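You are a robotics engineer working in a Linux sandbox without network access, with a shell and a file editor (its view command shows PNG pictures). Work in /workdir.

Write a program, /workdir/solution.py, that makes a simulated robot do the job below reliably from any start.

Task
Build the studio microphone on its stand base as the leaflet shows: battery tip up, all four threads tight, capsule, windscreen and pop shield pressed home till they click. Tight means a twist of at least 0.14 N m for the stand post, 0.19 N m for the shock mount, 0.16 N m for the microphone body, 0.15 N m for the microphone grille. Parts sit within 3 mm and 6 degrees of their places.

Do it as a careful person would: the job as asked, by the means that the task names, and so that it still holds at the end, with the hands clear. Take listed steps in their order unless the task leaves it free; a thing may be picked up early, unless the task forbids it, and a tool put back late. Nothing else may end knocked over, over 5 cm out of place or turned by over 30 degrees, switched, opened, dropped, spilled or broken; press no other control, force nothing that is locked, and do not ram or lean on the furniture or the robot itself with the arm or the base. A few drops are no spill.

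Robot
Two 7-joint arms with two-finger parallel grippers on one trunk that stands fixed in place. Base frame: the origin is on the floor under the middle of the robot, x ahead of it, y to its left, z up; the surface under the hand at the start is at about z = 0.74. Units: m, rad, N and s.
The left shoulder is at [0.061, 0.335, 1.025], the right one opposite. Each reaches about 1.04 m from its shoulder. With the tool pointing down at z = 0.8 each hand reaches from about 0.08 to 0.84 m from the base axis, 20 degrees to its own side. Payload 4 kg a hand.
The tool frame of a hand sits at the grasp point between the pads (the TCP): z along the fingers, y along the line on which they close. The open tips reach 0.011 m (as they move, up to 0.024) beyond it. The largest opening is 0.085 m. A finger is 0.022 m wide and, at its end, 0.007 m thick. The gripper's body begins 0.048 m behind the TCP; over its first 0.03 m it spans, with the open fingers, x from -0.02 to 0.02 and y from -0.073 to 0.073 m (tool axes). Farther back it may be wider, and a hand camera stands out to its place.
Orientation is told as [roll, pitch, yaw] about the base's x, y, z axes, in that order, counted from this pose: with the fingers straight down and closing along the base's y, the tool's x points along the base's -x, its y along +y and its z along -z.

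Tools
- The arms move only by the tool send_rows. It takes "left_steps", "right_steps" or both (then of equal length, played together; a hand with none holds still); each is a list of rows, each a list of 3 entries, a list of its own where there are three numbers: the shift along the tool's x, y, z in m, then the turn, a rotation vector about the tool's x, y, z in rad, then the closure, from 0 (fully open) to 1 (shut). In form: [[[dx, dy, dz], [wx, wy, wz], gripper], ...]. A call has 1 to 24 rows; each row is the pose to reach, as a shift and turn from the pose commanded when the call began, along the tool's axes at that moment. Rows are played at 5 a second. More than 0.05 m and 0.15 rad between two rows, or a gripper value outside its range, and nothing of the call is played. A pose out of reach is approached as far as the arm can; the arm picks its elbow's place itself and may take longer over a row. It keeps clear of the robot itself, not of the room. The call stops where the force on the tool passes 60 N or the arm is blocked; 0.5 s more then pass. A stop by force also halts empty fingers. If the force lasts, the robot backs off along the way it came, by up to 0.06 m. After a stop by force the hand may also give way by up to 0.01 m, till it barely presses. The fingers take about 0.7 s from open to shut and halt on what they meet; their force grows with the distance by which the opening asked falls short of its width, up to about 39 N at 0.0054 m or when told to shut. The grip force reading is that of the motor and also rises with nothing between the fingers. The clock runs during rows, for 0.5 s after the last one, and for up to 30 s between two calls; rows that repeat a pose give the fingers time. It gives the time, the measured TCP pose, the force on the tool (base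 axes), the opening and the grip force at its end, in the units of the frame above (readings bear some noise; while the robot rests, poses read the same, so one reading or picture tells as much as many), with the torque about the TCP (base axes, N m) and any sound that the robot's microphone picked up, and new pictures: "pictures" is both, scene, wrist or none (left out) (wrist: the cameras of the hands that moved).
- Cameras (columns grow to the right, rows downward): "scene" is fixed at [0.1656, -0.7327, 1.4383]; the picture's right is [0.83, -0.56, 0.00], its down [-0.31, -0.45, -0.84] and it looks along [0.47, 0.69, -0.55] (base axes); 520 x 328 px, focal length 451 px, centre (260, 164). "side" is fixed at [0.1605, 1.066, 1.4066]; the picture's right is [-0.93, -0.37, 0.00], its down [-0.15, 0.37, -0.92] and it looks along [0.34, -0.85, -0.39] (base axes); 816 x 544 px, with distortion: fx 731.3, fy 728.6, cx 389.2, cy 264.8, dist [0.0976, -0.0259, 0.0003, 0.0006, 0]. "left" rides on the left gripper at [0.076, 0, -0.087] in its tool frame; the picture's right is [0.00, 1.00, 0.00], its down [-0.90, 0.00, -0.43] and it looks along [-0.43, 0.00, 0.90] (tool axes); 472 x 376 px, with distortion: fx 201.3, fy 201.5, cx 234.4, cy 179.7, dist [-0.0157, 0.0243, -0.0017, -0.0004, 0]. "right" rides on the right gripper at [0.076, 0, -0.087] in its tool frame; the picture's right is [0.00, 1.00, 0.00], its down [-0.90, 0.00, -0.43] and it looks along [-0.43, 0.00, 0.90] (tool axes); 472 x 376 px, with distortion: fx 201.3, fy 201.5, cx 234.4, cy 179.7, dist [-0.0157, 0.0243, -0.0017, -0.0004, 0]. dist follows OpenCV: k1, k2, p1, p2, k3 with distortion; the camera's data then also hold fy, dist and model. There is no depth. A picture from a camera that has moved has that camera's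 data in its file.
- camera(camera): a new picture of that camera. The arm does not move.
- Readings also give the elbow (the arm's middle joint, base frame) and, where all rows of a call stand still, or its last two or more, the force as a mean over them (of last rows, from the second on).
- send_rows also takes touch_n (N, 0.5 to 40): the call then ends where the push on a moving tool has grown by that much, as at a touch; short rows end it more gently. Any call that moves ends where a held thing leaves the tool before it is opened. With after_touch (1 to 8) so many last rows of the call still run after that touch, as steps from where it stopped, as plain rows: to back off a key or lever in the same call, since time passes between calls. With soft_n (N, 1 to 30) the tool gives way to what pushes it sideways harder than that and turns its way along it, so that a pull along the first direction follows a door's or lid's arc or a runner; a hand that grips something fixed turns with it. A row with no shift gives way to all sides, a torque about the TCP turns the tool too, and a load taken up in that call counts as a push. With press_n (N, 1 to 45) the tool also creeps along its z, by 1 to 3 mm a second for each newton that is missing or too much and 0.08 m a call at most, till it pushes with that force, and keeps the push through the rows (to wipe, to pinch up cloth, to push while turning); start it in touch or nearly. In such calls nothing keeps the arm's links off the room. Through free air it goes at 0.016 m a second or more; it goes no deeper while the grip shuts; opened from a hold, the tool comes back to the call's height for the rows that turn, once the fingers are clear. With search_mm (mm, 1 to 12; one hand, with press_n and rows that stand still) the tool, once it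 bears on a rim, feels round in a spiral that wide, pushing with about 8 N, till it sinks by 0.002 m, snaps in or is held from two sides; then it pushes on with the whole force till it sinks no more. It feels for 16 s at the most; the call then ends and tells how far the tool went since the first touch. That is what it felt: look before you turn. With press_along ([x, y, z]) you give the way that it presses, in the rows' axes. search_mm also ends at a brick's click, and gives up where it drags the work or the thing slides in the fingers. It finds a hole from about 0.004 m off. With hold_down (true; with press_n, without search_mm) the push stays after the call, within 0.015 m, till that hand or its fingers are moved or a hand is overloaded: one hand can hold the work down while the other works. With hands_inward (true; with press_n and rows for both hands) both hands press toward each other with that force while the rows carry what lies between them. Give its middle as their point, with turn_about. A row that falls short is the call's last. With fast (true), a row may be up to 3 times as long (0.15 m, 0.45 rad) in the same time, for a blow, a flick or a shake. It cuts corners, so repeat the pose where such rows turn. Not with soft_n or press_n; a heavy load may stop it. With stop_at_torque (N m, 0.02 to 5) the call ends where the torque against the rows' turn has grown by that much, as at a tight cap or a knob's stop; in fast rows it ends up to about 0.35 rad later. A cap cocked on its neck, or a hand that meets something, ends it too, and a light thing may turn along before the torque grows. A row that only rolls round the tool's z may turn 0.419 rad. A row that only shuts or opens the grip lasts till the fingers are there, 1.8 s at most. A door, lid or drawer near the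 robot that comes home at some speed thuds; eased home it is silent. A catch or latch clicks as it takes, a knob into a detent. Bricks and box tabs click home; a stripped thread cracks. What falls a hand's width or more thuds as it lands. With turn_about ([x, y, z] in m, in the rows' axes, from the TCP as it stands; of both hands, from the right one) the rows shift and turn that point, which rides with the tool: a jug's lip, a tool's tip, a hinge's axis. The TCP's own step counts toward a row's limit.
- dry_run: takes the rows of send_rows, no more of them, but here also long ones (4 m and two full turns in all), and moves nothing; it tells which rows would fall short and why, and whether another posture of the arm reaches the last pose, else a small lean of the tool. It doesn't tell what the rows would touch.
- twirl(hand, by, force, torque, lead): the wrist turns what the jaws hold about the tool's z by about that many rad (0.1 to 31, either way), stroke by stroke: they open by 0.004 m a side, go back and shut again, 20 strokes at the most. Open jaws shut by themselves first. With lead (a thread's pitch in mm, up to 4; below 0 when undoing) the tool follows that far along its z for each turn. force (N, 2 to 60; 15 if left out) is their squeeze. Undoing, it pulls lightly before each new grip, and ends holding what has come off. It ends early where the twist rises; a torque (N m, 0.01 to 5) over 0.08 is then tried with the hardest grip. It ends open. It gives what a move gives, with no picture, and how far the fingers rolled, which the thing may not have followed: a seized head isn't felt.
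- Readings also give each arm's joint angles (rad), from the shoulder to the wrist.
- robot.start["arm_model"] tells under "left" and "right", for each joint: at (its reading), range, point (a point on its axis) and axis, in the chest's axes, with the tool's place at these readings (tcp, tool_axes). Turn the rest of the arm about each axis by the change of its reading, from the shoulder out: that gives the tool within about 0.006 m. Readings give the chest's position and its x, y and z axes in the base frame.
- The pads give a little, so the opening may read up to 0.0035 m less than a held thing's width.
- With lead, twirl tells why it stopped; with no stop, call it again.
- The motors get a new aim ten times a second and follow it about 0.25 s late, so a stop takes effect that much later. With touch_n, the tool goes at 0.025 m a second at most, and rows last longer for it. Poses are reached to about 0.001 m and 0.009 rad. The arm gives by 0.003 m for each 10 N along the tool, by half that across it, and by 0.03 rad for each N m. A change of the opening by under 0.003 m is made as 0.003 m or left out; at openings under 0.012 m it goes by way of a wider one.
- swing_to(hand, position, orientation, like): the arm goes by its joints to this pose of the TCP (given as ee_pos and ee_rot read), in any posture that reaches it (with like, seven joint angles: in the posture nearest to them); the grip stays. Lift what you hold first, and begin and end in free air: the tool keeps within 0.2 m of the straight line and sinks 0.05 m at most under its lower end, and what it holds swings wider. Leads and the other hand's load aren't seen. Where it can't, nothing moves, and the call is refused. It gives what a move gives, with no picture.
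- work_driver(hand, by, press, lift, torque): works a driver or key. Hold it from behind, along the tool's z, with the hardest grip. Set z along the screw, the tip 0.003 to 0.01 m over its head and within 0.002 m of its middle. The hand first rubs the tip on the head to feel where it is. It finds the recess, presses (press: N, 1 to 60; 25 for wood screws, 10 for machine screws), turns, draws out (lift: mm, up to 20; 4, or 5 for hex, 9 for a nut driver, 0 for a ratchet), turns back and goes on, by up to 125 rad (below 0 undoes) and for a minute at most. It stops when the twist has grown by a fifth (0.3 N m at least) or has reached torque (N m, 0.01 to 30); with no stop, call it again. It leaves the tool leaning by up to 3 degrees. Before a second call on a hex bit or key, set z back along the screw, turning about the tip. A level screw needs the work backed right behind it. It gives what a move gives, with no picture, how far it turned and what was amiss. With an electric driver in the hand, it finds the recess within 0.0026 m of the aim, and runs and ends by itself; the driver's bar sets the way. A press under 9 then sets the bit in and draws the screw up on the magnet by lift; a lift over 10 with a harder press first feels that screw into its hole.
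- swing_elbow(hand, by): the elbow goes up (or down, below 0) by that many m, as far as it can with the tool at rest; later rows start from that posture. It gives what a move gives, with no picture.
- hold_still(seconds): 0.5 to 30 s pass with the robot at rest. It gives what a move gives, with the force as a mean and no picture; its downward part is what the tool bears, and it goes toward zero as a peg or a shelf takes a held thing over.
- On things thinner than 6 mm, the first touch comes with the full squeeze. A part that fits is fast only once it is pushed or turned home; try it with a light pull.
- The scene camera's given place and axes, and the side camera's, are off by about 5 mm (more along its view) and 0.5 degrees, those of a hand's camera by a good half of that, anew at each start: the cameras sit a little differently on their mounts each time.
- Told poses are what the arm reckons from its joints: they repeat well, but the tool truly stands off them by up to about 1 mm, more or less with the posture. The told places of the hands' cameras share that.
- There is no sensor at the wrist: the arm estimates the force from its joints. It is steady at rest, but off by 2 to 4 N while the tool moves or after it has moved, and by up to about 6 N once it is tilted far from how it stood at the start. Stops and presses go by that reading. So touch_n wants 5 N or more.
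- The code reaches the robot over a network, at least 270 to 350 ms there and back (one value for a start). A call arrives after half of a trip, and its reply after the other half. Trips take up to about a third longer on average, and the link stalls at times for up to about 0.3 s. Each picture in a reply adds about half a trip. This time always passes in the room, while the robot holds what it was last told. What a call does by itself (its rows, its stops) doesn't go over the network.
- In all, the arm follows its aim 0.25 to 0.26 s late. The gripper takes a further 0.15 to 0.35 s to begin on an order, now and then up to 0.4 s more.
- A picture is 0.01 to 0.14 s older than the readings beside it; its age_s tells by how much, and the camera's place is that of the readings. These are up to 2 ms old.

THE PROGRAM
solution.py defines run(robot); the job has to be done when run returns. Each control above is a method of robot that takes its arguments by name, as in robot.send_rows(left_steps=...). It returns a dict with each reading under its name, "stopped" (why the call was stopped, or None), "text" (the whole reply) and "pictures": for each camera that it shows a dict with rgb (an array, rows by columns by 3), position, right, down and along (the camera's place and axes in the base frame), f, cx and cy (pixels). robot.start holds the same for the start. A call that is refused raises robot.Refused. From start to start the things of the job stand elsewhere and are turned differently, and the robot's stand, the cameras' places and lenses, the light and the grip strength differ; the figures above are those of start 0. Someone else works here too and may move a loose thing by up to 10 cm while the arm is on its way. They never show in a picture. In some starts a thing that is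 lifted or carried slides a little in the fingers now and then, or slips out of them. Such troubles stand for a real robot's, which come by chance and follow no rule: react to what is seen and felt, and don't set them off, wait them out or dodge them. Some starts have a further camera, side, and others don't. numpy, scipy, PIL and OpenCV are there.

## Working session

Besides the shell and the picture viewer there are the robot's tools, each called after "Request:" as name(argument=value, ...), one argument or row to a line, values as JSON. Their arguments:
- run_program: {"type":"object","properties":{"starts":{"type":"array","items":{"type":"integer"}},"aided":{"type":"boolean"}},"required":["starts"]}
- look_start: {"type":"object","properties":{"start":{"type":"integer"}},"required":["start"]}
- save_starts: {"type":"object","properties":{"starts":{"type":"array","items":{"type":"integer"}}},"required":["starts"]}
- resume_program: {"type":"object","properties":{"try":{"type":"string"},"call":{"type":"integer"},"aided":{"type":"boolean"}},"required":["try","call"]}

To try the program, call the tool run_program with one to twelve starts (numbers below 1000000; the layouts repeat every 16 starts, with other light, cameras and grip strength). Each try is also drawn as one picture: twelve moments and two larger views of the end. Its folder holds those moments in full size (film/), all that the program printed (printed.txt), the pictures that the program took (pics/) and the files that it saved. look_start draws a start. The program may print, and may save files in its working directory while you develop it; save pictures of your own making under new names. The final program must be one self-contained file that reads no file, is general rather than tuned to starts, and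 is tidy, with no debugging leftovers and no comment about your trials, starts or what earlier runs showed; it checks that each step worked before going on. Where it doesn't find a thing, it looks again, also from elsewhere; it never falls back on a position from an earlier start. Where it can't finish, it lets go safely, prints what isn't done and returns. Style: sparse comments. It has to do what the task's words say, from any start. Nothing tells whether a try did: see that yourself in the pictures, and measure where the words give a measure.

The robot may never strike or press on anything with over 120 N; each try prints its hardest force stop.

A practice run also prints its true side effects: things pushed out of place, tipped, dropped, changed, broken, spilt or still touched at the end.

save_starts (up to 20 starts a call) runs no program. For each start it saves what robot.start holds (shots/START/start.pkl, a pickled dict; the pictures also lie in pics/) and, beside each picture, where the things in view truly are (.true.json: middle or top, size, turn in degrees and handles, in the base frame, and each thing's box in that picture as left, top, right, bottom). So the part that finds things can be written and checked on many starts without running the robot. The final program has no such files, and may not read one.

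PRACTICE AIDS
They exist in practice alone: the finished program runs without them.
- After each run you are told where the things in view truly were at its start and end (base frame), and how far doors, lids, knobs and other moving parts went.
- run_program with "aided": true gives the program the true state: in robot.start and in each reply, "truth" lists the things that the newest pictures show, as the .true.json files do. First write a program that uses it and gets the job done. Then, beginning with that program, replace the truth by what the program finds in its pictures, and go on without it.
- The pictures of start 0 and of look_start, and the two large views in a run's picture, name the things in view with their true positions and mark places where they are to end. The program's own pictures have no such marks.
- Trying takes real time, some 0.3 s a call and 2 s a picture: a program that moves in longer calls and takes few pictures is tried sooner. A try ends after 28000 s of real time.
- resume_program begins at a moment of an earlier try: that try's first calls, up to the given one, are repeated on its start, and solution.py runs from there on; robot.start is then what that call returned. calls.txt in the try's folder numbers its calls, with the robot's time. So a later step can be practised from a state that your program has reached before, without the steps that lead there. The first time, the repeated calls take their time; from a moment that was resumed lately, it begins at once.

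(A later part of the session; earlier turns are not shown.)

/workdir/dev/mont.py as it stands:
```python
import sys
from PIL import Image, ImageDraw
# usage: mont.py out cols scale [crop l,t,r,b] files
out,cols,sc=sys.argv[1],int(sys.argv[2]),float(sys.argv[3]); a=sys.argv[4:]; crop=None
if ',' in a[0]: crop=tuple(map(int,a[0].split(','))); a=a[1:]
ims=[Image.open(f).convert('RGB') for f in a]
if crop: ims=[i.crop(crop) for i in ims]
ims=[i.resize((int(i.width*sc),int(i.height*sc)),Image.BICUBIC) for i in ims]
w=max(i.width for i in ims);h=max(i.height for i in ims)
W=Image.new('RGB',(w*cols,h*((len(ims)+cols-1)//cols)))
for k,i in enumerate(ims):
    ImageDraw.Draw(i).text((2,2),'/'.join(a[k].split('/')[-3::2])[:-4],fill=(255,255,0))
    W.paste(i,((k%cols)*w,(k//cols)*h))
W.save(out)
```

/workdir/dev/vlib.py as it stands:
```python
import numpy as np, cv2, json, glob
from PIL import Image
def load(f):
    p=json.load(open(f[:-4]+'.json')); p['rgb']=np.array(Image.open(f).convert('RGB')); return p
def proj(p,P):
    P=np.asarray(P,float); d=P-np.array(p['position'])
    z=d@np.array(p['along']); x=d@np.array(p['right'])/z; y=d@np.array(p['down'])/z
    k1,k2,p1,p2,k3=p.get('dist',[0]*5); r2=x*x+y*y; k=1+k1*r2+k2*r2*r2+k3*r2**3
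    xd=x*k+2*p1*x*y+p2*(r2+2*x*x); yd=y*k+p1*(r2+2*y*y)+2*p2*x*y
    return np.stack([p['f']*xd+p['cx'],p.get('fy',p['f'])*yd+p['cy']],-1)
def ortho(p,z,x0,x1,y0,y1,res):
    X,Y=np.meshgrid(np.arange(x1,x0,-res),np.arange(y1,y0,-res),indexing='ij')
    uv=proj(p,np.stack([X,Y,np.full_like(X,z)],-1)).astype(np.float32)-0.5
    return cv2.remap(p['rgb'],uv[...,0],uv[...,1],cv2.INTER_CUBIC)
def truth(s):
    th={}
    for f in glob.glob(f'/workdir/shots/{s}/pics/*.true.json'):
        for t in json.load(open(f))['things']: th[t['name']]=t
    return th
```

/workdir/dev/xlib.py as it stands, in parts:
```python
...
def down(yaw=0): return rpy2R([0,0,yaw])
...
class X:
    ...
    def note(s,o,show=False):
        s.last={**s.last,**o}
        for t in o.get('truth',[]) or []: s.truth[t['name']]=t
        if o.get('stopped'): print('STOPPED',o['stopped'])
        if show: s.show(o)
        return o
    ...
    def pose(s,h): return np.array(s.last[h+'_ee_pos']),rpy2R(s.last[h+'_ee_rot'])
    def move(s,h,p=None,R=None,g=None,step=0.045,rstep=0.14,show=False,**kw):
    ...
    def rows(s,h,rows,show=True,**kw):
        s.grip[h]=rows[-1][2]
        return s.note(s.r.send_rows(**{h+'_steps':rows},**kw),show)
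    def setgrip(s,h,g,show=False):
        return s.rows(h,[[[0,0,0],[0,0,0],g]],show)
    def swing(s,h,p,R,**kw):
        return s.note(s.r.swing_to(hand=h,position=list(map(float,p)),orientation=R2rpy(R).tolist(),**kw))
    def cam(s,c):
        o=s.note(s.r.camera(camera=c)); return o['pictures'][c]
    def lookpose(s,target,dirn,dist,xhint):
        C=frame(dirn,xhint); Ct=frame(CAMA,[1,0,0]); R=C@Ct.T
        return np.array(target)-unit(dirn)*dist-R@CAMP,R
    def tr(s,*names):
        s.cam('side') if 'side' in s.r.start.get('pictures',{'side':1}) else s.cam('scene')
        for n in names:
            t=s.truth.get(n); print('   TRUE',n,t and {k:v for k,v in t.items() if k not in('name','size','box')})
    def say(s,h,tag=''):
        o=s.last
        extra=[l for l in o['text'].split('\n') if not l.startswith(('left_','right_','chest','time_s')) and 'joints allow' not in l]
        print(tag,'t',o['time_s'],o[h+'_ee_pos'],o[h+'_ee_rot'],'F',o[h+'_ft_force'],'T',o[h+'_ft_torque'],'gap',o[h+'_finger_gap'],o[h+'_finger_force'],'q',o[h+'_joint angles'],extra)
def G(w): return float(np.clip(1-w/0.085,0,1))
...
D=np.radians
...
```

View /tmp/a.png

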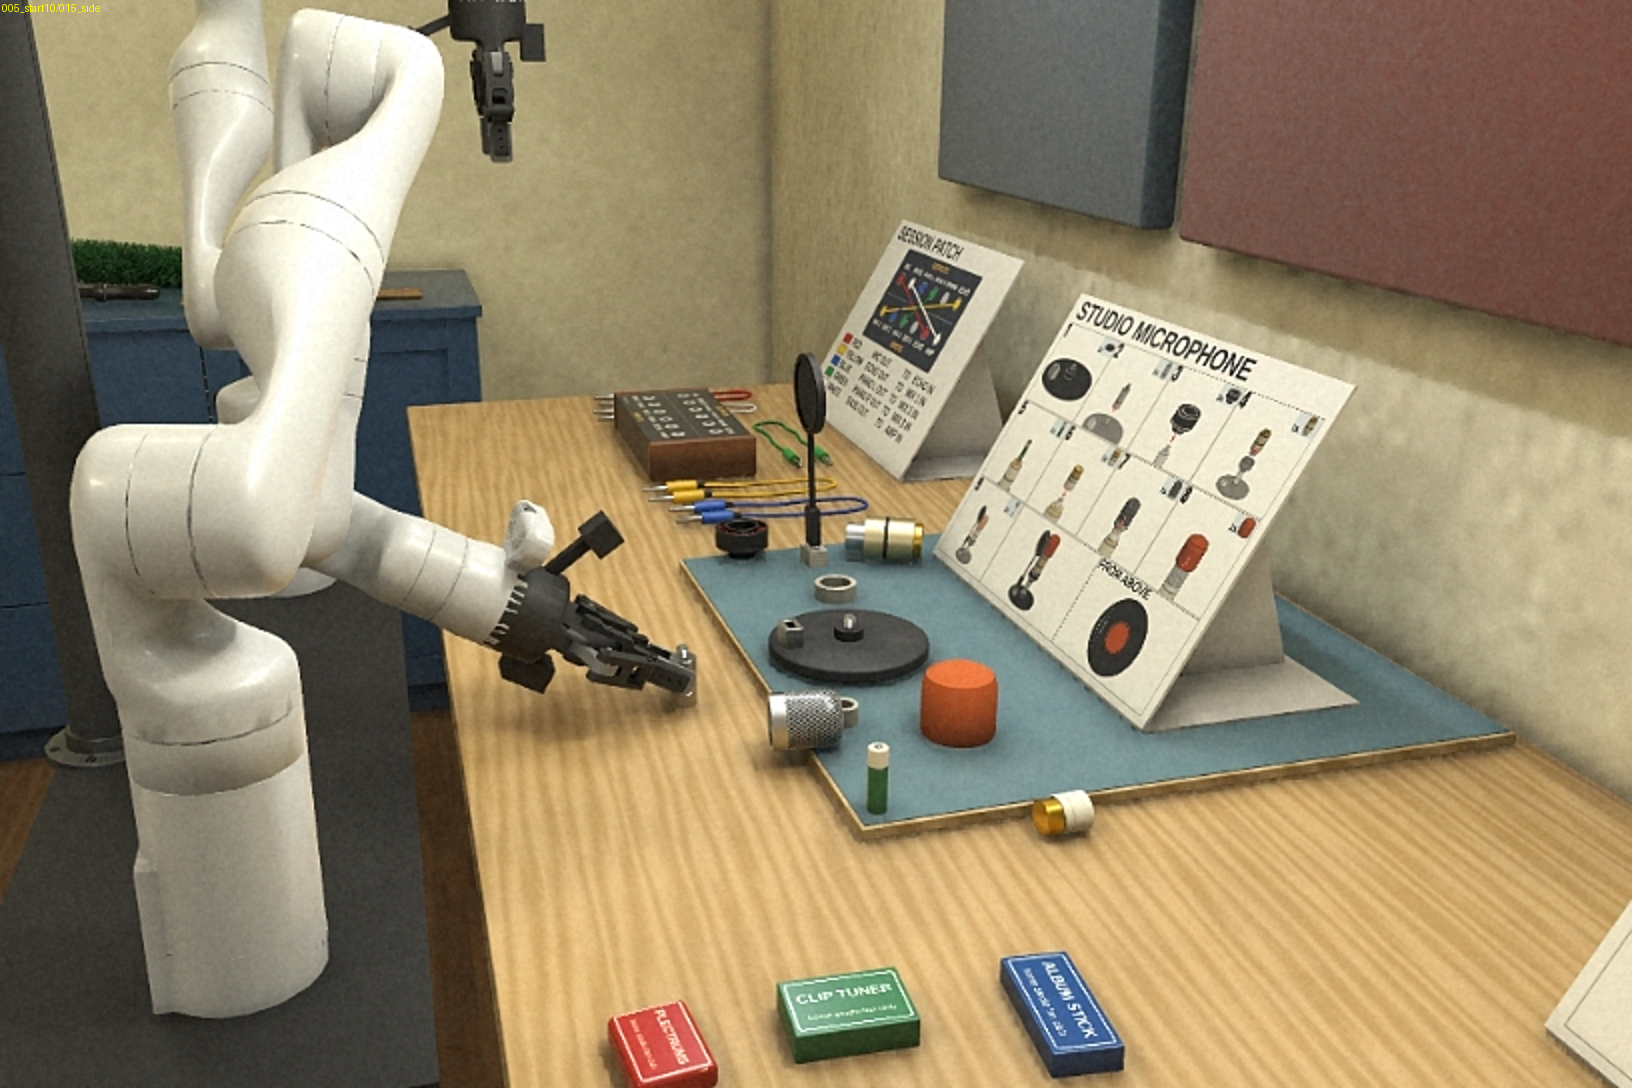

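```bash
cd /workdir
python3 - <<'EOF'
import sys; sys.path.insert(0,'dev')
from vlib import *
out=[]
for c in('left','right'):
    a=np.array([load(f'shots/{s}/pics/000_{c}.png')['rgb'] for s in range(16)]).astype(float)
    m=(a.max(-1)<75).mean(0)
    out.append(np.hstack([np.clip(np.median(a,0)*2,0,255),np.repeat(m[...,None]*255,3,-1)]))
im=np.vstack(out).astype(np.uint8)
Image.fromarray(im).resize((int(944*1.5),int(752*1.5))).save('/tmp/a.png')
for s in range(16):
    print(s,[ (load(f'shots/{s}/pics/000_{c}.png')['cx'],load(f'shots/{s}/pics/000_{c}.png')['dist'][0],load(f'shots/{s}/pics/000_{c}.png')['rgb'][:200].mean((0,1)).round()) for c in('left','right')])
EOF
```

```text
0 [(234.4, -0.0157, array([127., 100.,  64.])), (234.4, -0.0157, array([164., 131.,  83.]))]
1 [(234.4, -0.0157, array([148., 116.,  78.])), (234.4, -0.0157, array([143., 119.,  75.]))]
2 [(234.4, -0.0157, array([134., 107.,  76.])), (234.4, -0.0157, array([143., 114.,  77.]))]
3 [(234.4, -0.0157, array([142., 115.,  74.])), (234.4, -0.0157, array([152., 116.,  69.]))]
4 [(234.4, -0.0157, array([133., 107.,  67.])), (234.4, -0.0157, array([161., 127.,  76.]))]
5 [(234.4, -0.0157, array([163., 132.,  85.])), (234.4, -0.0157, array([146., 118.,  72.]))]
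6 [(234.4, -0.0157, array([142., 112.,  71.])), (234.4, -0.0157, array([137., 111.,  67.]))]
7 [(234.4, -0.0157, array([135., 107.,  67.])), (234.4, -0.0157, array([116.,  92.,  54.]))]
8 [(234.4, -0.0157, array([138., 112.,  69.])), (234.4, -0.0157, array([180., 136.,  75.]))]
9 [(234.4, -0.0157, array([173., 142.,  91.])), (234.4, -0.0157, array([156., 127.,  78.]))]
10 [(234.4, -0.0157, array([176., 154., 110.])), (234.4, -0.0157, array([169., 148., 102.]))]
11 [(234.4, -0.0157, array([125.,  99.,  63.])), (234.4, -0.0157, array([135., 107.,  67.]))]
12 [(234.4, -0.0157, array([130., 102.,  64.])), (234.4, -0.0157, array([149., 124.,  80.]))]
13 [(234.4, -0.0157, array([129., 103.,  65.])), (234.4, -0.0157, array([167., 133.,  81.]))]
14 [(234.4, -0.0157, array([127., 101.,  63.])), (234.4, -0.0157, array([133., 105.,  62.]))]
15 [(234.4, -0.0157, array([124., 102.,  67.])), (234.4, -0.0157, array([126., 103.,  61.]))]
```

View /tmp/a.png

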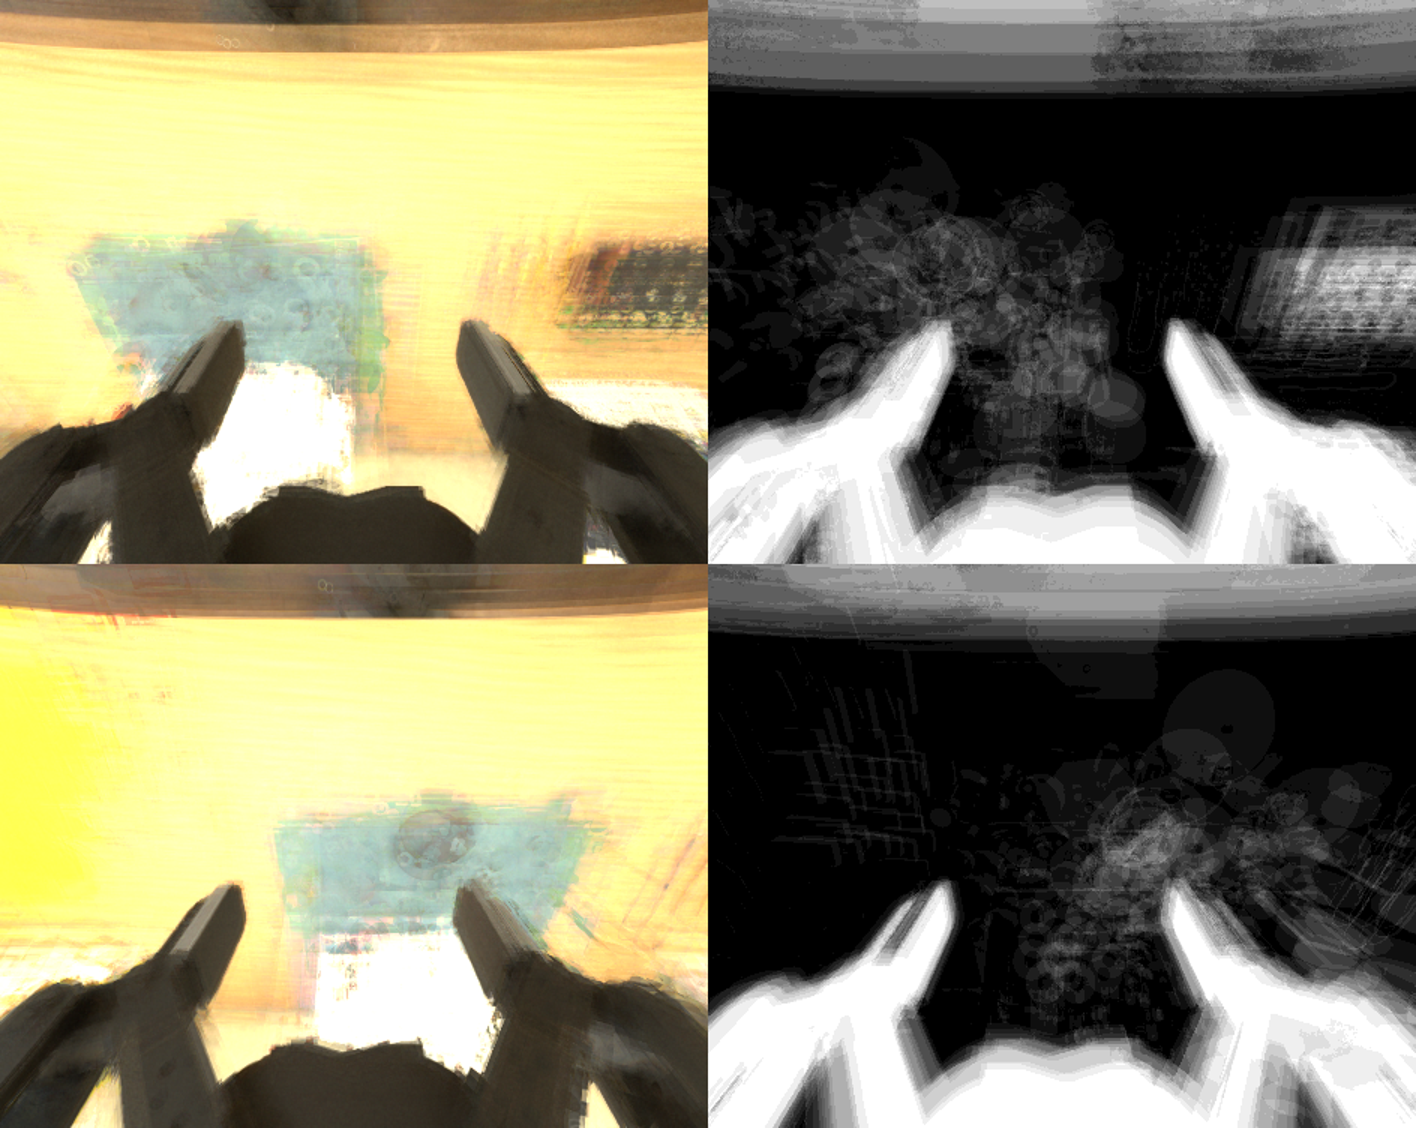

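```bash
cd /workdir; cat > solution.py <<'EOF'
import sys; sys.path.insert(0,'/workdir/dev')
from xlib import *
def run(robot):
    x=X(robot); T=x.truth; h='right'
    x.move(h,[0.535,-0.015,0.93],g=0)
    x.swing(h,[0.4,-0.3,1.05],down(0),like=[0.6,0.5,0,1.5,0,1.2,2.5]); x.say(h)
    h='left'
    x.move(h,[0.45,0.1,1.05],down(0),g=0)
    # close looks at base
    for d,dist in (([0.0,0,-1],0.16),([0.6,0,-1],0.16),([0.6,-0.7,-1],0.16)):
        p,R=x.lookpose([0.51,-0.015,0.78],d,dist,[-1,0,0]); x.move(h,p,R); x.say(h); x.cam(h)
    x.move(h,[0.45,0.1,1.05],down(0))
    x.move(h,[0.569,0.213,1.05],down(D(90)),g=G(0.04)); x.cam(h)
    x.move(h,[0.569,0.213,0.945],touch_n=6); x.setgrip(h,1); x.say(h,'grip'); x.tr('pop shield'); x.cam(h)
    x.move(h,[0.569,0.213,1.03],touch_n=10); x.say(h,'lift'); x.tr('pop shield'); x.cam(h)
    x.move(h,[0.38,0.1,1.03]); x.move(h,[0.38,-0.05,1.0]); x.cam(h)
    p,R=x.lookpose([0.38,-0.05,0.84],[0.0,1,-0.5],0.2,[0,0,1]); x.swing('right',p,R); x.cam('right')
    p,R=x.lookpose([0.38,-0.05,0.83],[1,1,-0.6],0.14,[0,0,1]); x.swing('right',p,R); x.cam('right');x.tr('pop shield')
EOF
```

```text
(no output)
```

Request:
resume_program(
  try="005_start10",
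  call=38,
  aided=true,
)

```text
start 10: the program crashed; ended at 246 s after 25 calls; force stops 0; side effects: mc shield is still touched; picture: runs/006_start10/film.png
truly, at the start (base frame, m): stand base middle [0.535, -0.015, 0.77], turned -89.0 degrees; microphone battery middle [0.47, -0.278, 0.777], turned 0.0 degrees; stand post middle [0.464, 0.078, 0.763], turned -83.0 degrees; shock mount middle [0.507, 0.253, 0.769], turned -22.0 degrees; microphone body middle [0.645, 0.207, 0.774], turned -24.0 degrees; microphone capsule middle [0.592, -0.317, 0.753], turned -86.0 degrees; microphone grille middle [0.451, -0.169, 0.773], turned -179.0 degrees; foam windscreen middle [0.57, -0.18, 0.779], turned -172.0 degrees; pop shield middle [0.569, 0.213, 0.861], turned -89.0 degrees
truly, at the end (base frame, m): stand base middle [0.535, -0.015, 0.77], turned -89.0 degrees; microphone battery middle [0.47, -0.278, 0.777], turned 0.0 degrees; stand post middle [0.535, -0.015, 0.804], turned 170.0 degrees; shock mount middle [0.507, 0.253, 0.769], turned -22.0 degrees; microphone body middle [0.645, 0.207, 0.774], turned -24.0 degrees; microphone capsule middle [0.592, -0.317, 0.753], turned -86.0 degrees; microphone grille middle [0.451, -0.169, 0.773], turned -179.0 degrees; foam windscreen middle [0.57, -0.18, 0.779], turned -172.0 degrees; pop shield middle [0.381, -0.05, 0.916], turned -90.0 degrees; tuner box middle [0.383, -0.478, 0.749], turned -3.0 degrees; plectrum tin middle [0.278, -0.48, 0.748], turned -84.0 degrees; microphone board middle [0.712, -0.012, 0.754], turned -89.0 degrees; album middle [0.498, -0.505, 0.748], turned -95.0 degrees; leaflet middle [0.796, -0.01, 0.885], turned -89.0 degrees; mailer left inner wall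 middle [0.363, -0.576, 0.741], turned to 0.0 degrees (shut 90.0, open 0.0)
truly, parts that move: mailer left inner wall turns from 90 (shut) to 0 (open) degrees: 0 at the start, 0 to 0 on the way, 0 at the end; mailer left wall top turns from 90 (shut) to 0 (open) degrees: 0 at the start, 0 to 0 on the way, 0 at the end
STOPPED the twist at the wrist rose to the torque asked for
 t 206.3 [0.3995, -0.3003, 1.0504] [0.004, 0.002, -0.002] F [-0.7, -1.7, -0.1] T [0.17, -0.17, -0.18] gap 0.0851 0.0 q [-0.033, 0.096, -0.126, 1.745, 0.009, 1.302, 3.044] []
 t 211.0 [0.5422, -0.0159, 0.8295] [-0.002, 0.442, -0.004] F [-0.5, 0.4, 0.6] T [-0.27, 0.09, 0.26] gap 0.0851 0.0 q [0.339, 1.34, -0.969, 0.51, 0.628, 1.82, 2.363] []
 t 213.2 [0.5125, -0.014, 0.8388] [0.002, -0.101, 0.007] F [-0.9, 0.0, -0.2] T [0.0, -0.02, 0.03] gap 0.0851 0.1 q [0.222, 0.965, -0.922, 1.414, 0.902, 1.131, 1.836] []
 t 215.4 [0.5157, 0.0173, 0.8269] [-0.616, -0.007, 0.007] F [0.1, -2.6, 0.7] T [0.22, 0.11, 0.34] gap 0.0851 0.0 q [-0.351, 1.161, -1.199, 1.735, 0.86, 0.602, 2.131] []
grip t 228.5 [0.569, 0.2129, 0.9442] [-0.005, 0.0, 1.569] F [2.0, 0.7, 1.5] T [-0.2, -0.39, 0.06] gap 0.0081 39.3 q [-0.208, 0.719, -0.803, 1.368, 0.522, 1.265, 0.948] []
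   TRUE pop shield {'centre': [0.571, 0.213, 0.861], 'yaw': -90.0, 'tilt': 1, 'foot_top_z': [0.752, 0.97]}
lift t 233.7 [0.5694, 0.2129, 1.0309] [0.005, 0.002, 1.569] F [-0.8, -0.5, 0.9] T [-0.06, -0.15, 0.05] gap 0.0081 38.8 q [-0.185, 0.658, -0.82, 1.168, 0.461, 1.501, 1.018] []
   TRUE pop shield {'centre': [0.569, 0.213, 0.947], 'yaw': -90.0, 'tilt': 0, 'foot_top_z': [0.838, 1.056]}
Traceback (most recent call last):
  File "solution.py", line 18, in run
    p,R=x.lookpose([0.38,-0.05,0.83],[1,1,-0.6],0.14,[0,0,1]); x.swing('right',p,R); x.cam('right');x.tr('pop shield')
                                                               ~~~~~~~^^^^^^^^^^^^^
  File "/workdir/dev/xlib.py", line 44, in swing
    return s.note(s.r.swing_to(hand=h,position=list(map(float,p)),orientation=R2rpy(R).tolist(),**kw))
                  ~~~~~~~~~~~~^^^^^^^^^^^^^^^^^^^^^^^^^^^^^^^^^^^^^^^^^^^^^^^^^^^^^^^^^^^^^^^^^^^^^^^
Refused: it found no way there; nothing moved
```

```bash
cd /workdir; r=$(ls -d runs/* | tail -1); cat $r/printed.txt | cut -c1-300; python3 dev/mont.py /tmp/a.png 3 1.2 $(ls $r/pics/*_{left,right}.png | sort | grep -v /000_)
```

```text
STOPPED the twist at the wrist rose to the torque asked for
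 t 206.3 [0.3995, -0.3003, 1.0504] [0.004, 0.002, -0.002] F [-0.7, -1.7, -0.1] T [0.17, -0.17, -0.18] gap 0.0851 0.0 q [-0.033, 0.096, -0.126, 1.745, 0.009, 1.302, 3.044] []
 t 211.0 [0.5422, -0.0159, 0.8295] [-0.002, 0.442, -0.004] F [-0.5, 0.4, 0.6] T [-0.27, 0.09, 0.26] gap 0.0851 0.0 q [0.339, 1.34, -0.969, 0.51, 0.628, 1.82, 2.363] []
 t 213.2 [0.5125, -0.014, 0.8388] [0.002, -0.101, 0.007] F [-0.9, 0.0, -0.2] T [0.0, -0.02, 0.03] gap 0.0851 0.1 q [0.222, 0.965, -0.922, 1.414, 0.902, 1.131, 1.836] []
 t 215.4 [0.5157, 0.0173, 0.8269] [-0.616, -0.007, 0.007] F [0.1, -2.6, 0.7] T [0.22, 0.11, 0.34] gap 0.0851 0.0 q [-0.351, 1.161, -1.199, 1.735, 0.86, 0.602, 2.131] []
grip t 228.5 [0.569, 0.2129, 0.9442] [-0.005, 0.0, 1.569] F [2.0, 0.7, 1.5] T [-0.2, -0.39, 0.06] gap 0.0081 39.3 q [-0.208, 0.719, -0.803, 1.368, 0.522, 1.265, 0.948] []
   TRUE pop shield {'centre': [0.571, 0.213, 0.861], 'yaw': -90.0, 'tilt': 1, 'foot_top_z': [0.752, 0.97]}
lift t 233.7 [0.5694, 0.2129, 1.0309] [0.005, 0.002, 1.569] F [-0.8, -0.5, 0.9] T [-0.06, -0.15, 0.05] gap 0.0081 38.8 q [-0.185, 0.658, -0.82, 1.168, 0.461, 1.501, 1.018] []
   TRUE pop shield {'centre': [0.569, 0.213, 0.947], 'yaw': -90.0, 'tilt': 0, 'foot_top_z': [0.838, 1.056]}
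Traceback (most recent call last):
  File "solution.py", line 18, in run
    p,R=x.lookpose([0.38,-0.05,0.83],[1,1,-0.6],0.14,[0,0,1]); x.swing('right',p,R); x.cam('right');x.tr('pop shield')
                                                               ~~~~~~~^^^^^^^^^^^^^
  File "/workdir/dev/xlib.py", line 44, in swing
    return s.note(s.r.swing_to(hand=h,position=list(map(float,p)),orientation=R2rpy(R).tolist(),**kw))
                  ~~~~~~~~~~~~^^^^^^^^^^^^^^^^^^^^^^^^^^^^^^^^^^^^^^^^^^^^^^^^^^^^^^^^^^^^^^^^^^^^^^^
Refused: it found no way there; nothing moved
```

View /tmp/a.png

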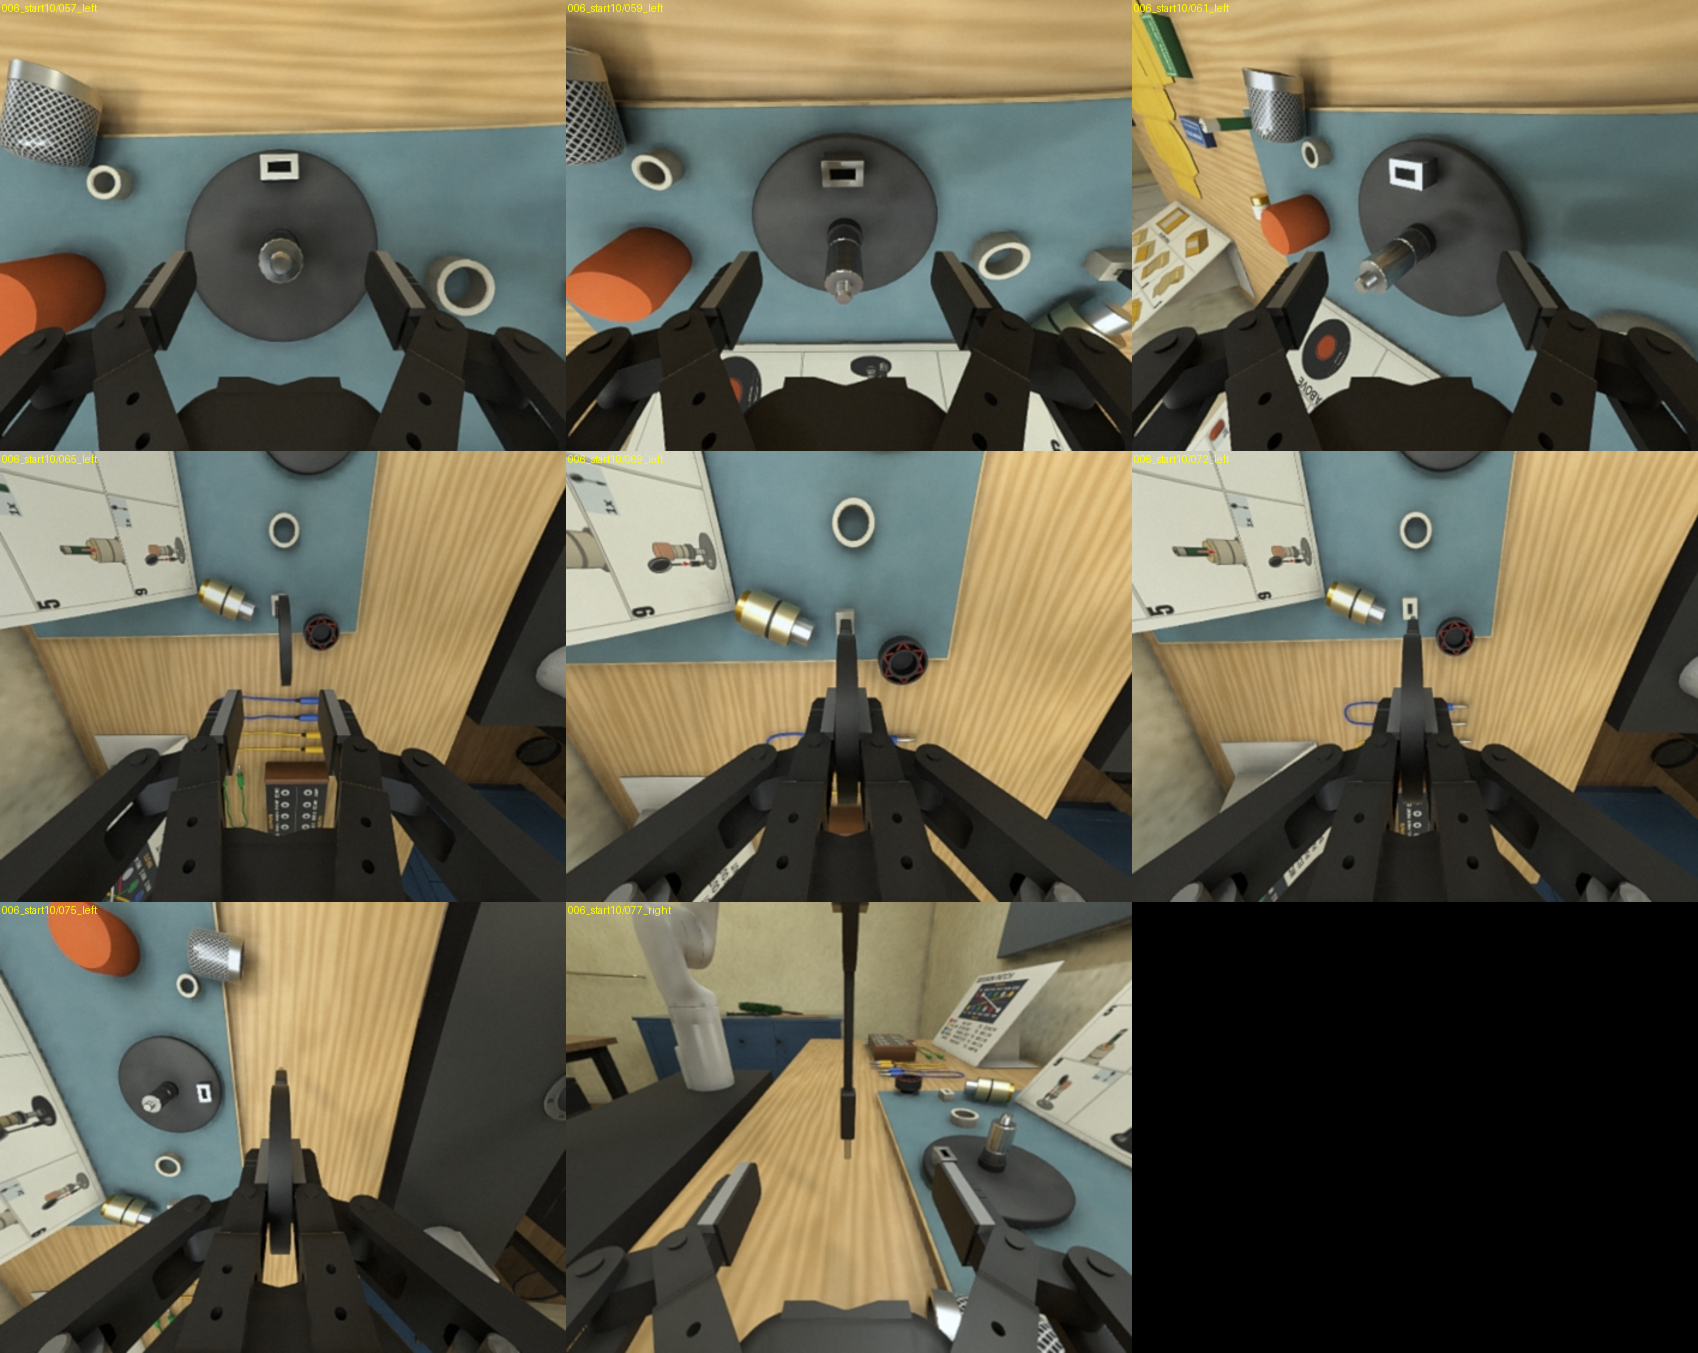

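```bash
cd /workdir; tail -4 runs/006_start10/calls.txt; python3 - <<'EOF'
import re
s=open('dev/xlib.py').read()
s=s.replace("""print(tag,'t',o['time_s'],o[h+'_ee_pos'],o[h+'_ee_rot'],'F',o[h+'_ft_force'],'T',o[h+'_ft_torque'],'gap',o[h+'_finger_gap'],o[h+'_finger_force'],'q',o[h+'_joint angles'],extra)""","""print(tag,o['time_s'],o[h+'_ee_pos'],o[h+'_ee_rot'],'F',o[h+'_ft_force'],'Tz',o[h+'_ft_torque'][2],'gap',o[h+'_finger_gap'],[e[:90] for e in extra])""")
s=s.replace("        if o.get('stopped'): print('STOPPED',o['stopped'])\n","")
s=s.replace("print('   TRUE',n,t and {k:v for k,v in t.items() if k not in('name','size','box')})","print('   TRUE',n,t and (t['centre'],t['yaw'],t['tilt']))")
open('dev/xlib.py','w').write(s)
EOF
cat > solution.py <<'EOF'
import sys; sys.path.insert(0,'/workdir/dev')
from xlib import *
def run(robot):
    x=X(robot); T=x.truth; h='left'; x.grip[h]=1
    x.swing('right',[0.35,-0.35,1.05],down(0))
    s=np.array([0.535-0.052,-0.016,0])
    x.move(h,s+[0,0,0.99],down(D(91))); x.tr('pop shield')
    x.move(h,s+[0,0,0.95],touch_n=6); x.say(h,'touch'); x.tr('pop shield')
    for f in (8,15,25,35):
        x.rows(h,[[Z,Z,1]]*8,False,press_n=f); x.say(h,'press %d'%f)
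    x.tr('pop shield')
    p,R=x.pose(h)
    x.move(h,p+[0,0,0.03],touch_n=35,step=0.002); x.say(h,'pull'); x.tr('pop shield')
EOF
```

```text
59 238.1 s send_rows
60 238.4 s camera
61 245.0 s swing_to
62 245.3 s camera
```

Request:
resume_program(
  try="006_start10",
  call=61,
  aided=true,
)

```text
start 10: the program ran to its end; ended at 269 s after 12 calls; force stops 0; side effects: mc shield is still touched; picture: runs/007_start10/film.png
truly, at the start (base frame, m): stand base middle [0.535, -0.015, 0.77], turned -89.0 degrees; microphone battery middle [0.47, -0.278, 0.777], turned 0.0 degrees; stand post middle [0.464, 0.078, 0.763], turned -83.0 degrees; shock mount middle [0.507, 0.253, 0.769], turned -22.0 degrees; microphone body middle [0.645, 0.207, 0.774], turned -24.0 degrees; microphone capsule middle [0.592, -0.317, 0.753], turned -86.0 degrees; microphone grille middle [0.451, -0.169, 0.773], turned -179.0 degrees; foam windscreen middle [0.57, -0.18, 0.779], turned -172.0 degrees; pop shield middle [0.569, 0.213, 0.861], turned -89.0 degrees
truly, at the end (base frame, m): stand base middle [0.535, -0.015, 0.77], turned -89.0 degrees; microphone battery middle [0.47, -0.278, 0.777], turned 0.0 degrees; stand post middle [0.535, -0.015, 0.804], turned 170.0 degrees; shock mount middle [0.507, 0.253, 0.769], turned -22.0 degrees; microphone body middle [0.645, 0.207, 0.774], turned -24.0 degrees; microphone capsule middle [0.592, -0.317, 0.753], turned -86.0 degrees; microphone grille middle [0.451, -0.169, 0.773], turned -179.0 degrees; foam windscreen middle [0.57, -0.18, 0.779], turned -172.0 degrees; pop shield middle [0.483, -0.017, 0.903], turned -89.0 degrees; tuner box middle [0.383, -0.478, 0.749], turned -3.0 degrees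; microphone board middle [0.712, -0.012, 0.754], turned -89.0 degrees; plectrum tin middle [0.278, -0.48, 0.748], turned -84.0 degrees; leaflet middle [0.796, -0.01, 0.885], turned -89.0 degrees; album middle [0.498, -0.505, 0.748], turned -95.0 degrees; mailer left inner wall middle [0.363, -0.576, 0.741], turned to 0.0 degrees (shut 90.0, open 0.0); mailer left wall top middle [0.363, -0.61, 0.741], turned to 0.0 degrees (shut 90.0, open 0.0)
truly, parts that move: mailer left inner wall turns from 90 (shut) to 0 (open) degrees: 0 at the start, 0 to 0 on the way, 0 at the end; mailer left outer wall turns from 90 (shut) to 0 (open) degrees: 0 at the start, 0 to 0 on the way, 0 at the end; mailer left wall top turns from 90 (shut) to 0 (open) degrees: 0 at the start, 0 to 0 on the way, 0 at the end
   TRUE pop shield ([0.483, -0.018, 0.907], -89.0, 0)
touch 253.2 [0.4826, -0.0169, 0.9784] [-0.005, 0.0, 1.587] F [0.0, -1.6, 0.3] Tz 0.18 gap 0.0081 ['stopped in row 1 (left hand): the force on the tool changed by as much as was asked; the c']
   TRUE pop shield ([0.483, -0.017, 0.895], -89.0, 0)
press 8 256.1 [0.4824, -0.0174, 0.9783] [-0.007, -0.002, 1.586] F [-0.7, -0.9, 7.4] Tz 0.18 gap 0.0081 []
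press 15 258.5 [0.4824, -0.0176, 0.9785] [-0.007, -0.003, 1.586] F [-0.6, 0.8, 14.7] Tz 0.2 gap 0.0081 []
press 25 260.9 [0.4829, -0.0176, 0.9785] [-0.007, -0.002, 1.588] F [-1.1, 2.1, 25.6] Tz 0.14 gap 0.0081 []
press 35 263.3 [0.4833, -0.0183, 0.9781] [-0.009, 0.0, 1.588] F [-1.7, 3.1, 34.6] Tz 0.15 gap 0.0081 []
   TRUE pop shield ([0.484, -0.018, 0.895], -89.0, 0)
pull 268.5 [0.4828, -0.0167, 0.9857] [0.0, 0.0, 1.586] F [-0.7, -0.4, 0.1] Tz -0.07 gap 0.0081 []
   TRUE pop shield ([0.483, -0.017, 0.903], -89.0, 0)
```

```bash
cd /workdir; cat > solution.py <<'EOF'
import sys; sys.path.insert(0,'/workdir/dev')
from xlib import *
def run(robot):
    x=X(robot); T=x.truth; h='left'; x.grip[h]=1
    x.swing('right',[0.35,-0.35,1.05],down(0))
    x.move(h,[0.483,-0.016,0.99],down(D(91)))
    for dx,dy in [(-3,0),(-2,0),(-1,0),(0,0),(1,0),(2,0),(3,0),(0,1),(0,2),(0,3),(-2,2),(2,2),(0,-2)]:
        s=np.array([0.483+dx*1e-3,-0.016+dy*1e-3,0])
        x.move(h,s+[0,0,0.984],down(D(91))); x.move(h,s+[0,0,0.984],down(D(91)))
        x.move(h,s+[0,0,0.968],down(D(91)),touch_n=6); print(dx,dy,x.last[h+'_ee_pos'],x.last[h+'_ee_rot'][:2])
        x.move(h,s+[0,0,0.984],down(D(91)))
    x.move(h,[0.483,-0.018,0.984],down(D(91)));x.move(h,[0.483,-0.018,0.97],touch_n=6)
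    x.rows(h,[[Z,Z,1]]*8,False,press_n=25,search_mm=5); x.say(h,'search'); x.tr('pop shield')
    x.rows(h,[[Z,Z,1]]*8,False,press_n=35); x.say(h,'press'); x.tr('pop shield')
    p,R=x.pose(h)
    x.move(h,p+[0,0,0.03],touch_n=12,step=0.002); x.say(h,'pull'); x.tr('pop shield')
EOF
```

```text
(no output)
```

Request:
resume_program(
  try="006_start10",
  call=61,
  aided=true,
)

```text
start 10: the program ran to its end; ended at 338 s after 62 calls; force stops 0; side effects: mc shield is still touched; picture: runs/008_start10/film.png
truly, at the start (base frame, m): stand base middle [0.535, -0.015, 0.77], turned -89.0 degrees; microphone battery middle [0.47, -0.278, 0.777], turned 0.0 degrees; stand post middle [0.464, 0.078, 0.763], turned -83.0 degrees; shock mount middle [0.507, 0.253, 0.769], turned -22.0 degrees; microphone body middle [0.645, 0.207, 0.774], turned -24.0 degrees; microphone capsule middle [0.592, -0.317, 0.753], turned -86.0 degrees; microphone grille middle [0.451, -0.169, 0.773], turned -179.0 degrees; foam windscreen middle [0.57, -0.18, 0.779], turned -172.0 degrees; pop shield middle [0.569, 0.213, 0.861], turned -89.0 degrees
truly, at the end (base frame, m): stand base middle [0.535, -0.015, 0.77], turned -89.0 degrees; microphone battery middle [0.47, -0.278, 0.777], turned 0.0 degrees; stand post middle [0.535, -0.015, 0.804], turned 170.0 degrees; shock mount middle [0.507, 0.253, 0.769], turned -22.0 degrees; microphone body middle [0.645, 0.207, 0.774], turned -24.0 degrees; microphone capsule middle [0.592, -0.317, 0.753], turned -86.0 degrees; microphone grille middle [0.451, -0.169, 0.773], turned -179.0 degrees; foam windscreen middle [0.57, -0.18, 0.779], turned -172.0 degrees; pop shield middle [0.479, -0.014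, 0.901], turned -89.0 degrees; tuner box middle [0.383, -0.478, 0.749], turned -3.0 degrees; microphone board middle [0.712, -0.012, 0.754], turned -89.0 degrees; plectrum tin middle [0.278, -0.48, 0.748], turned -84.0 degrees; leaflet middle [0.796, -0.01, 0.885], turned -89.0 degrees; album middle [0.498, -0.505, 0.748], turned -95.0 degrees; mailer left inner wall middle [0.363, -0.576, 0.741], turned to 0.0 degrees (shut 90.0, open 0.0); mailer left wall top middle [0.363, -0.61, 0.741], turned to 0.0 degrees (shut 90.0, open 0.0)
truly, parts that move: mailer left inner wall turns from 90 (shut) to 0 (open) degrees: 0 at the start, 0 to 0 on the way, 0 at the end; mailer left wall top turns from 90 (shut) to 0 (open) degrees: 0 at the start, 0 to 0 on the way, 0 at the end; mailer left outer wall turns from 90 (shut) to 0 (open) degrees: 0 at the start, 0 to 0 on the way, 0 at the end
-3 0 [0.4799, -0.0162, 0.9688] [-0.005, -0.005]
-2 0 [0.4817, -0.0164, 0.9679] [0.0, -0.002]
-1 0 [0.4816, -0.0157, 0.9676] [-0.002, -0.002]
0 0 [0.4822, -0.0158, 0.9682] [0.0, -0.002]
1 0 [0.4842, -0.015, 0.9787] [-0.002, -0.003]
2 0 [0.4851, -0.016, 0.9783] [0.007, -0.002]
3 0 [0.4855, -0.0168, 0.9785] [0.005, -0.004]
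0 1 [0.4825, -0.015, 0.9676] [0.002, 0.001]
0 2 [0.4826, -0.0138, 0.9786] [0.004, 0.0]
0 3 [0.4825, -0.0133, 0.9783] [-0.009, 0.003]
-2 2 [0.4815, -0.0147, 0.9682] [-0.002, 0.004]
2 2 [0.4847, -0.0145, 0.9785] [0.002, 0.0]
0 -2 [0.4824, -0.0178, 0.9783] [-0.002, -0.002]
search 330.2 [0.4781, -0.016, 0.9781] [-0.013, 0.015, 1.588] F [0.2, -0.7, 7.4] Tz 0.14 gap 0.0081 ['the left tool went since the first touch: [-0.0047, 0.0021, -0.0002]']
   TRUE pop shield ([0.48, -0.018, 0.895], -89.0, 1)
press 333.0 [0.4786, -0.0169, 0.9782] [-0.018, 0.012, 1.59] F [-1.4, 2.2, 34.1] Tz 0.15 gap 0.0081 []
   TRUE pop shield ([0.48, -0.018, 0.895], -89.0, 1)
pull 337.5 [0.4778, -0.0138, 0.9846] [-0.002, 0.0, 1.59] F [-0.4, -1.4, -0.8] Tz -0.09 gap 0.0081 []
   TRUE pop shield ([0.478, -0.014, 0.901], -89.0, 0)
```

```bash
cd /workdir
cat > solution.py <<'EOF'
import sys; sys.path.insert(0,'/workdir/dev')
from xlib import *
def run(robot):
    x=X(robot); T=x.truth; h='left'; x.grip[h]=1
    x.swing('right',[0.35,-0.35,1.05],down(0))
    x.move(h,[0.4812,-0.0158,0.99],down(D(91)));x.move(h,[0.4812,-0.0158,0.984],down(D(91)))
    x.move(h,[0.4812,-0.0158,0.955],down(D(91)),touch_n=6); x.say(h,'touch'); x.tr('pop shield')
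    for f in (8,12,18,25,35):
        x.rows(h,[[Z,Z,1]]*8,False,press_n=f); x.say(h,'press %d'%f)
    x.tr('pop shield')
    for f in (6,12,25):
        p,R=x.pose(h)
        x.move(h,p+[0,0,0.01],touch_n=f,step=0.001); x.say(h,'pull')
    x.tr('pop shield','stand base')
EOF
```

```text
(no output)
```

Request:
resume_program(
  try="006_start10",
  call=61,
  aided=true,
)

```text
start 10: the program ran to its end; ended at 277 s after 15 calls; force stops 0; side effects: mc shield is still touched; picture: runs/009_start10/film.png
truly, at the start (base frame, m): stand base middle [0.535, -0.015, 0.77], turned -89.0 degrees; microphone battery middle [0.47, -0.278, 0.777], turned 0.0 degrees; stand post middle [0.464, 0.078, 0.763], turned -83.0 degrees; shock mount middle [0.507, 0.253, 0.769], turned -22.0 degrees; microphone body middle [0.645, 0.207, 0.774], turned -24.0 degrees; microphone capsule middle [0.592, -0.317, 0.753], turned -86.0 degrees; microphone grille middle [0.451, -0.169, 0.773], turned -179.0 degrees; foam windscreen middle [0.57, -0.18, 0.779], turned -172.0 degrees; pop shield middle [0.569, 0.213, 0.861], turned -89.0 degrees
truly, at the end (base frame, m): stand base middle [0.534, -0.015, 0.77], turned -90.0 degrees; microphone battery middle [0.47, -0.278, 0.777], turned 0.0 degrees; stand post middle [0.534, -0.015, 0.804], turned 169.0 degrees; shock mount middle [0.507, 0.253, 0.769], turned -22.0 degrees; microphone body middle [0.645, 0.207, 0.774], turned -24.0 degrees; microphone capsule middle [0.592, -0.317, 0.753], turned -86.0 degrees; microphone grille middle [0.451, -0.169, 0.773], turned -179.0 degrees; foam windscreen middle [0.57, -0.18, 0.779], turned -172.0 degrees; pop shield middle [0.482, -0.015, 0.877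], turned -89.0 degrees; microphone board middle [0.712, -0.012, 0.754], turned -89.0 degrees; tuner box middle [0.383, -0.478, 0.749], turned -3.0 degrees; leaflet middle [0.796, -0.01, 0.885], turned -89.0 degrees; plectrum tin middle [0.278, -0.48, 0.748], turned -84.0 degrees; album middle [0.498, -0.505, 0.748], turned -95.0 degrees; mailer left inner wall middle [0.363, -0.576, 0.741], turned to 0.0 degrees (shut 90.0, open 0.0); mailer left wall top middle [0.363, -0.61, 0.741], turned to 0.0 degrees (shut 90.0, open 0.0)
truly, parts that move: mailer left inner wall turns from 90 (shut) to 0 (open) degrees: 0 at the start, 0 to 0 on the way, 0 at the end; mailer left wall top turns from 90 (shut) to 0 (open) degrees: 0 at the start, 0 to 0 on the way, 0 at the end; mailer left outer wall turns from 90 (shut) to 0 (open) degrees: 0 at the start, 0 to 0 on the way, 0 at the end
touch 254.1 [0.4808, -0.0157, 0.9619] [-0.003, 0.002, 1.592] F [-1.3, -0.4, 0.7] Tz 0.23 gap 0.0081 ['stopped in row 1 (left hand): the force on the tool changed by as much as was asked; the c']
   TRUE pop shield ([0.482, -0.016, 0.878], -89.0, 0)
press 8 256.9 [0.4811, -0.0161, 0.9617] [-0.003, 0.0, 1.594] F [-1.3, 0.1, 6.9] Tz 0.21 gap 0.0081 []
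press 12 259.3 [0.4815, -0.0163, 0.9617] [0.0, 0.0, 1.594] F [-1.0, 0.3, 11.6] Tz 0.22 gap 0.0081 []
press 18 261.7 [0.4817, -0.0165, 0.9616] [0.0, 0.0, 1.594] F [-1.3, 1.1, 17.6] Tz 0.17 gap 0.0081 []
press 25 264.1 [0.4816, -0.0163, 0.9604] [-0.004, -0.002, 1.593] F [-1.6, 2.4, 24.4] Tz 0.18 gap 0.0081 ['heard: snap']
press 35 266.5 [0.4816, -0.0163, 0.9603] [-0.005, 0.0, 1.593] F [-2.8, 4.3, 34.0] Tz 0.19 gap 0.0081 []
   TRUE pop shield ([0.482, -0.017, 0.877], -89.0, 0)
pull 270.0 [0.4816, -0.0162, 0.9603] [-0.004, 0.0, 1.593] F [-0.8, 1.3, 18.1] Tz 0.2 gap 0.0081 []
pull 273.0 [0.4815, -0.016, 0.9603] [-0.002, 0.002, 1.594] F [1.7, -1.9, 2.1] Tz 0.21 gap 0.0081 []
pull 276.0 [0.4813, -0.0148, 0.9609] [0.005, 0.002, 1.583] F [2.3, -2.2, -13.0] Tz -0.13 gap 0.0081 []
   TRUE pop shield ([0.482, -0.015, 0.877], -89.0, 0)
   TRUE stand base ([0.534, -0.015, 0.77], -90.0, 0)
```

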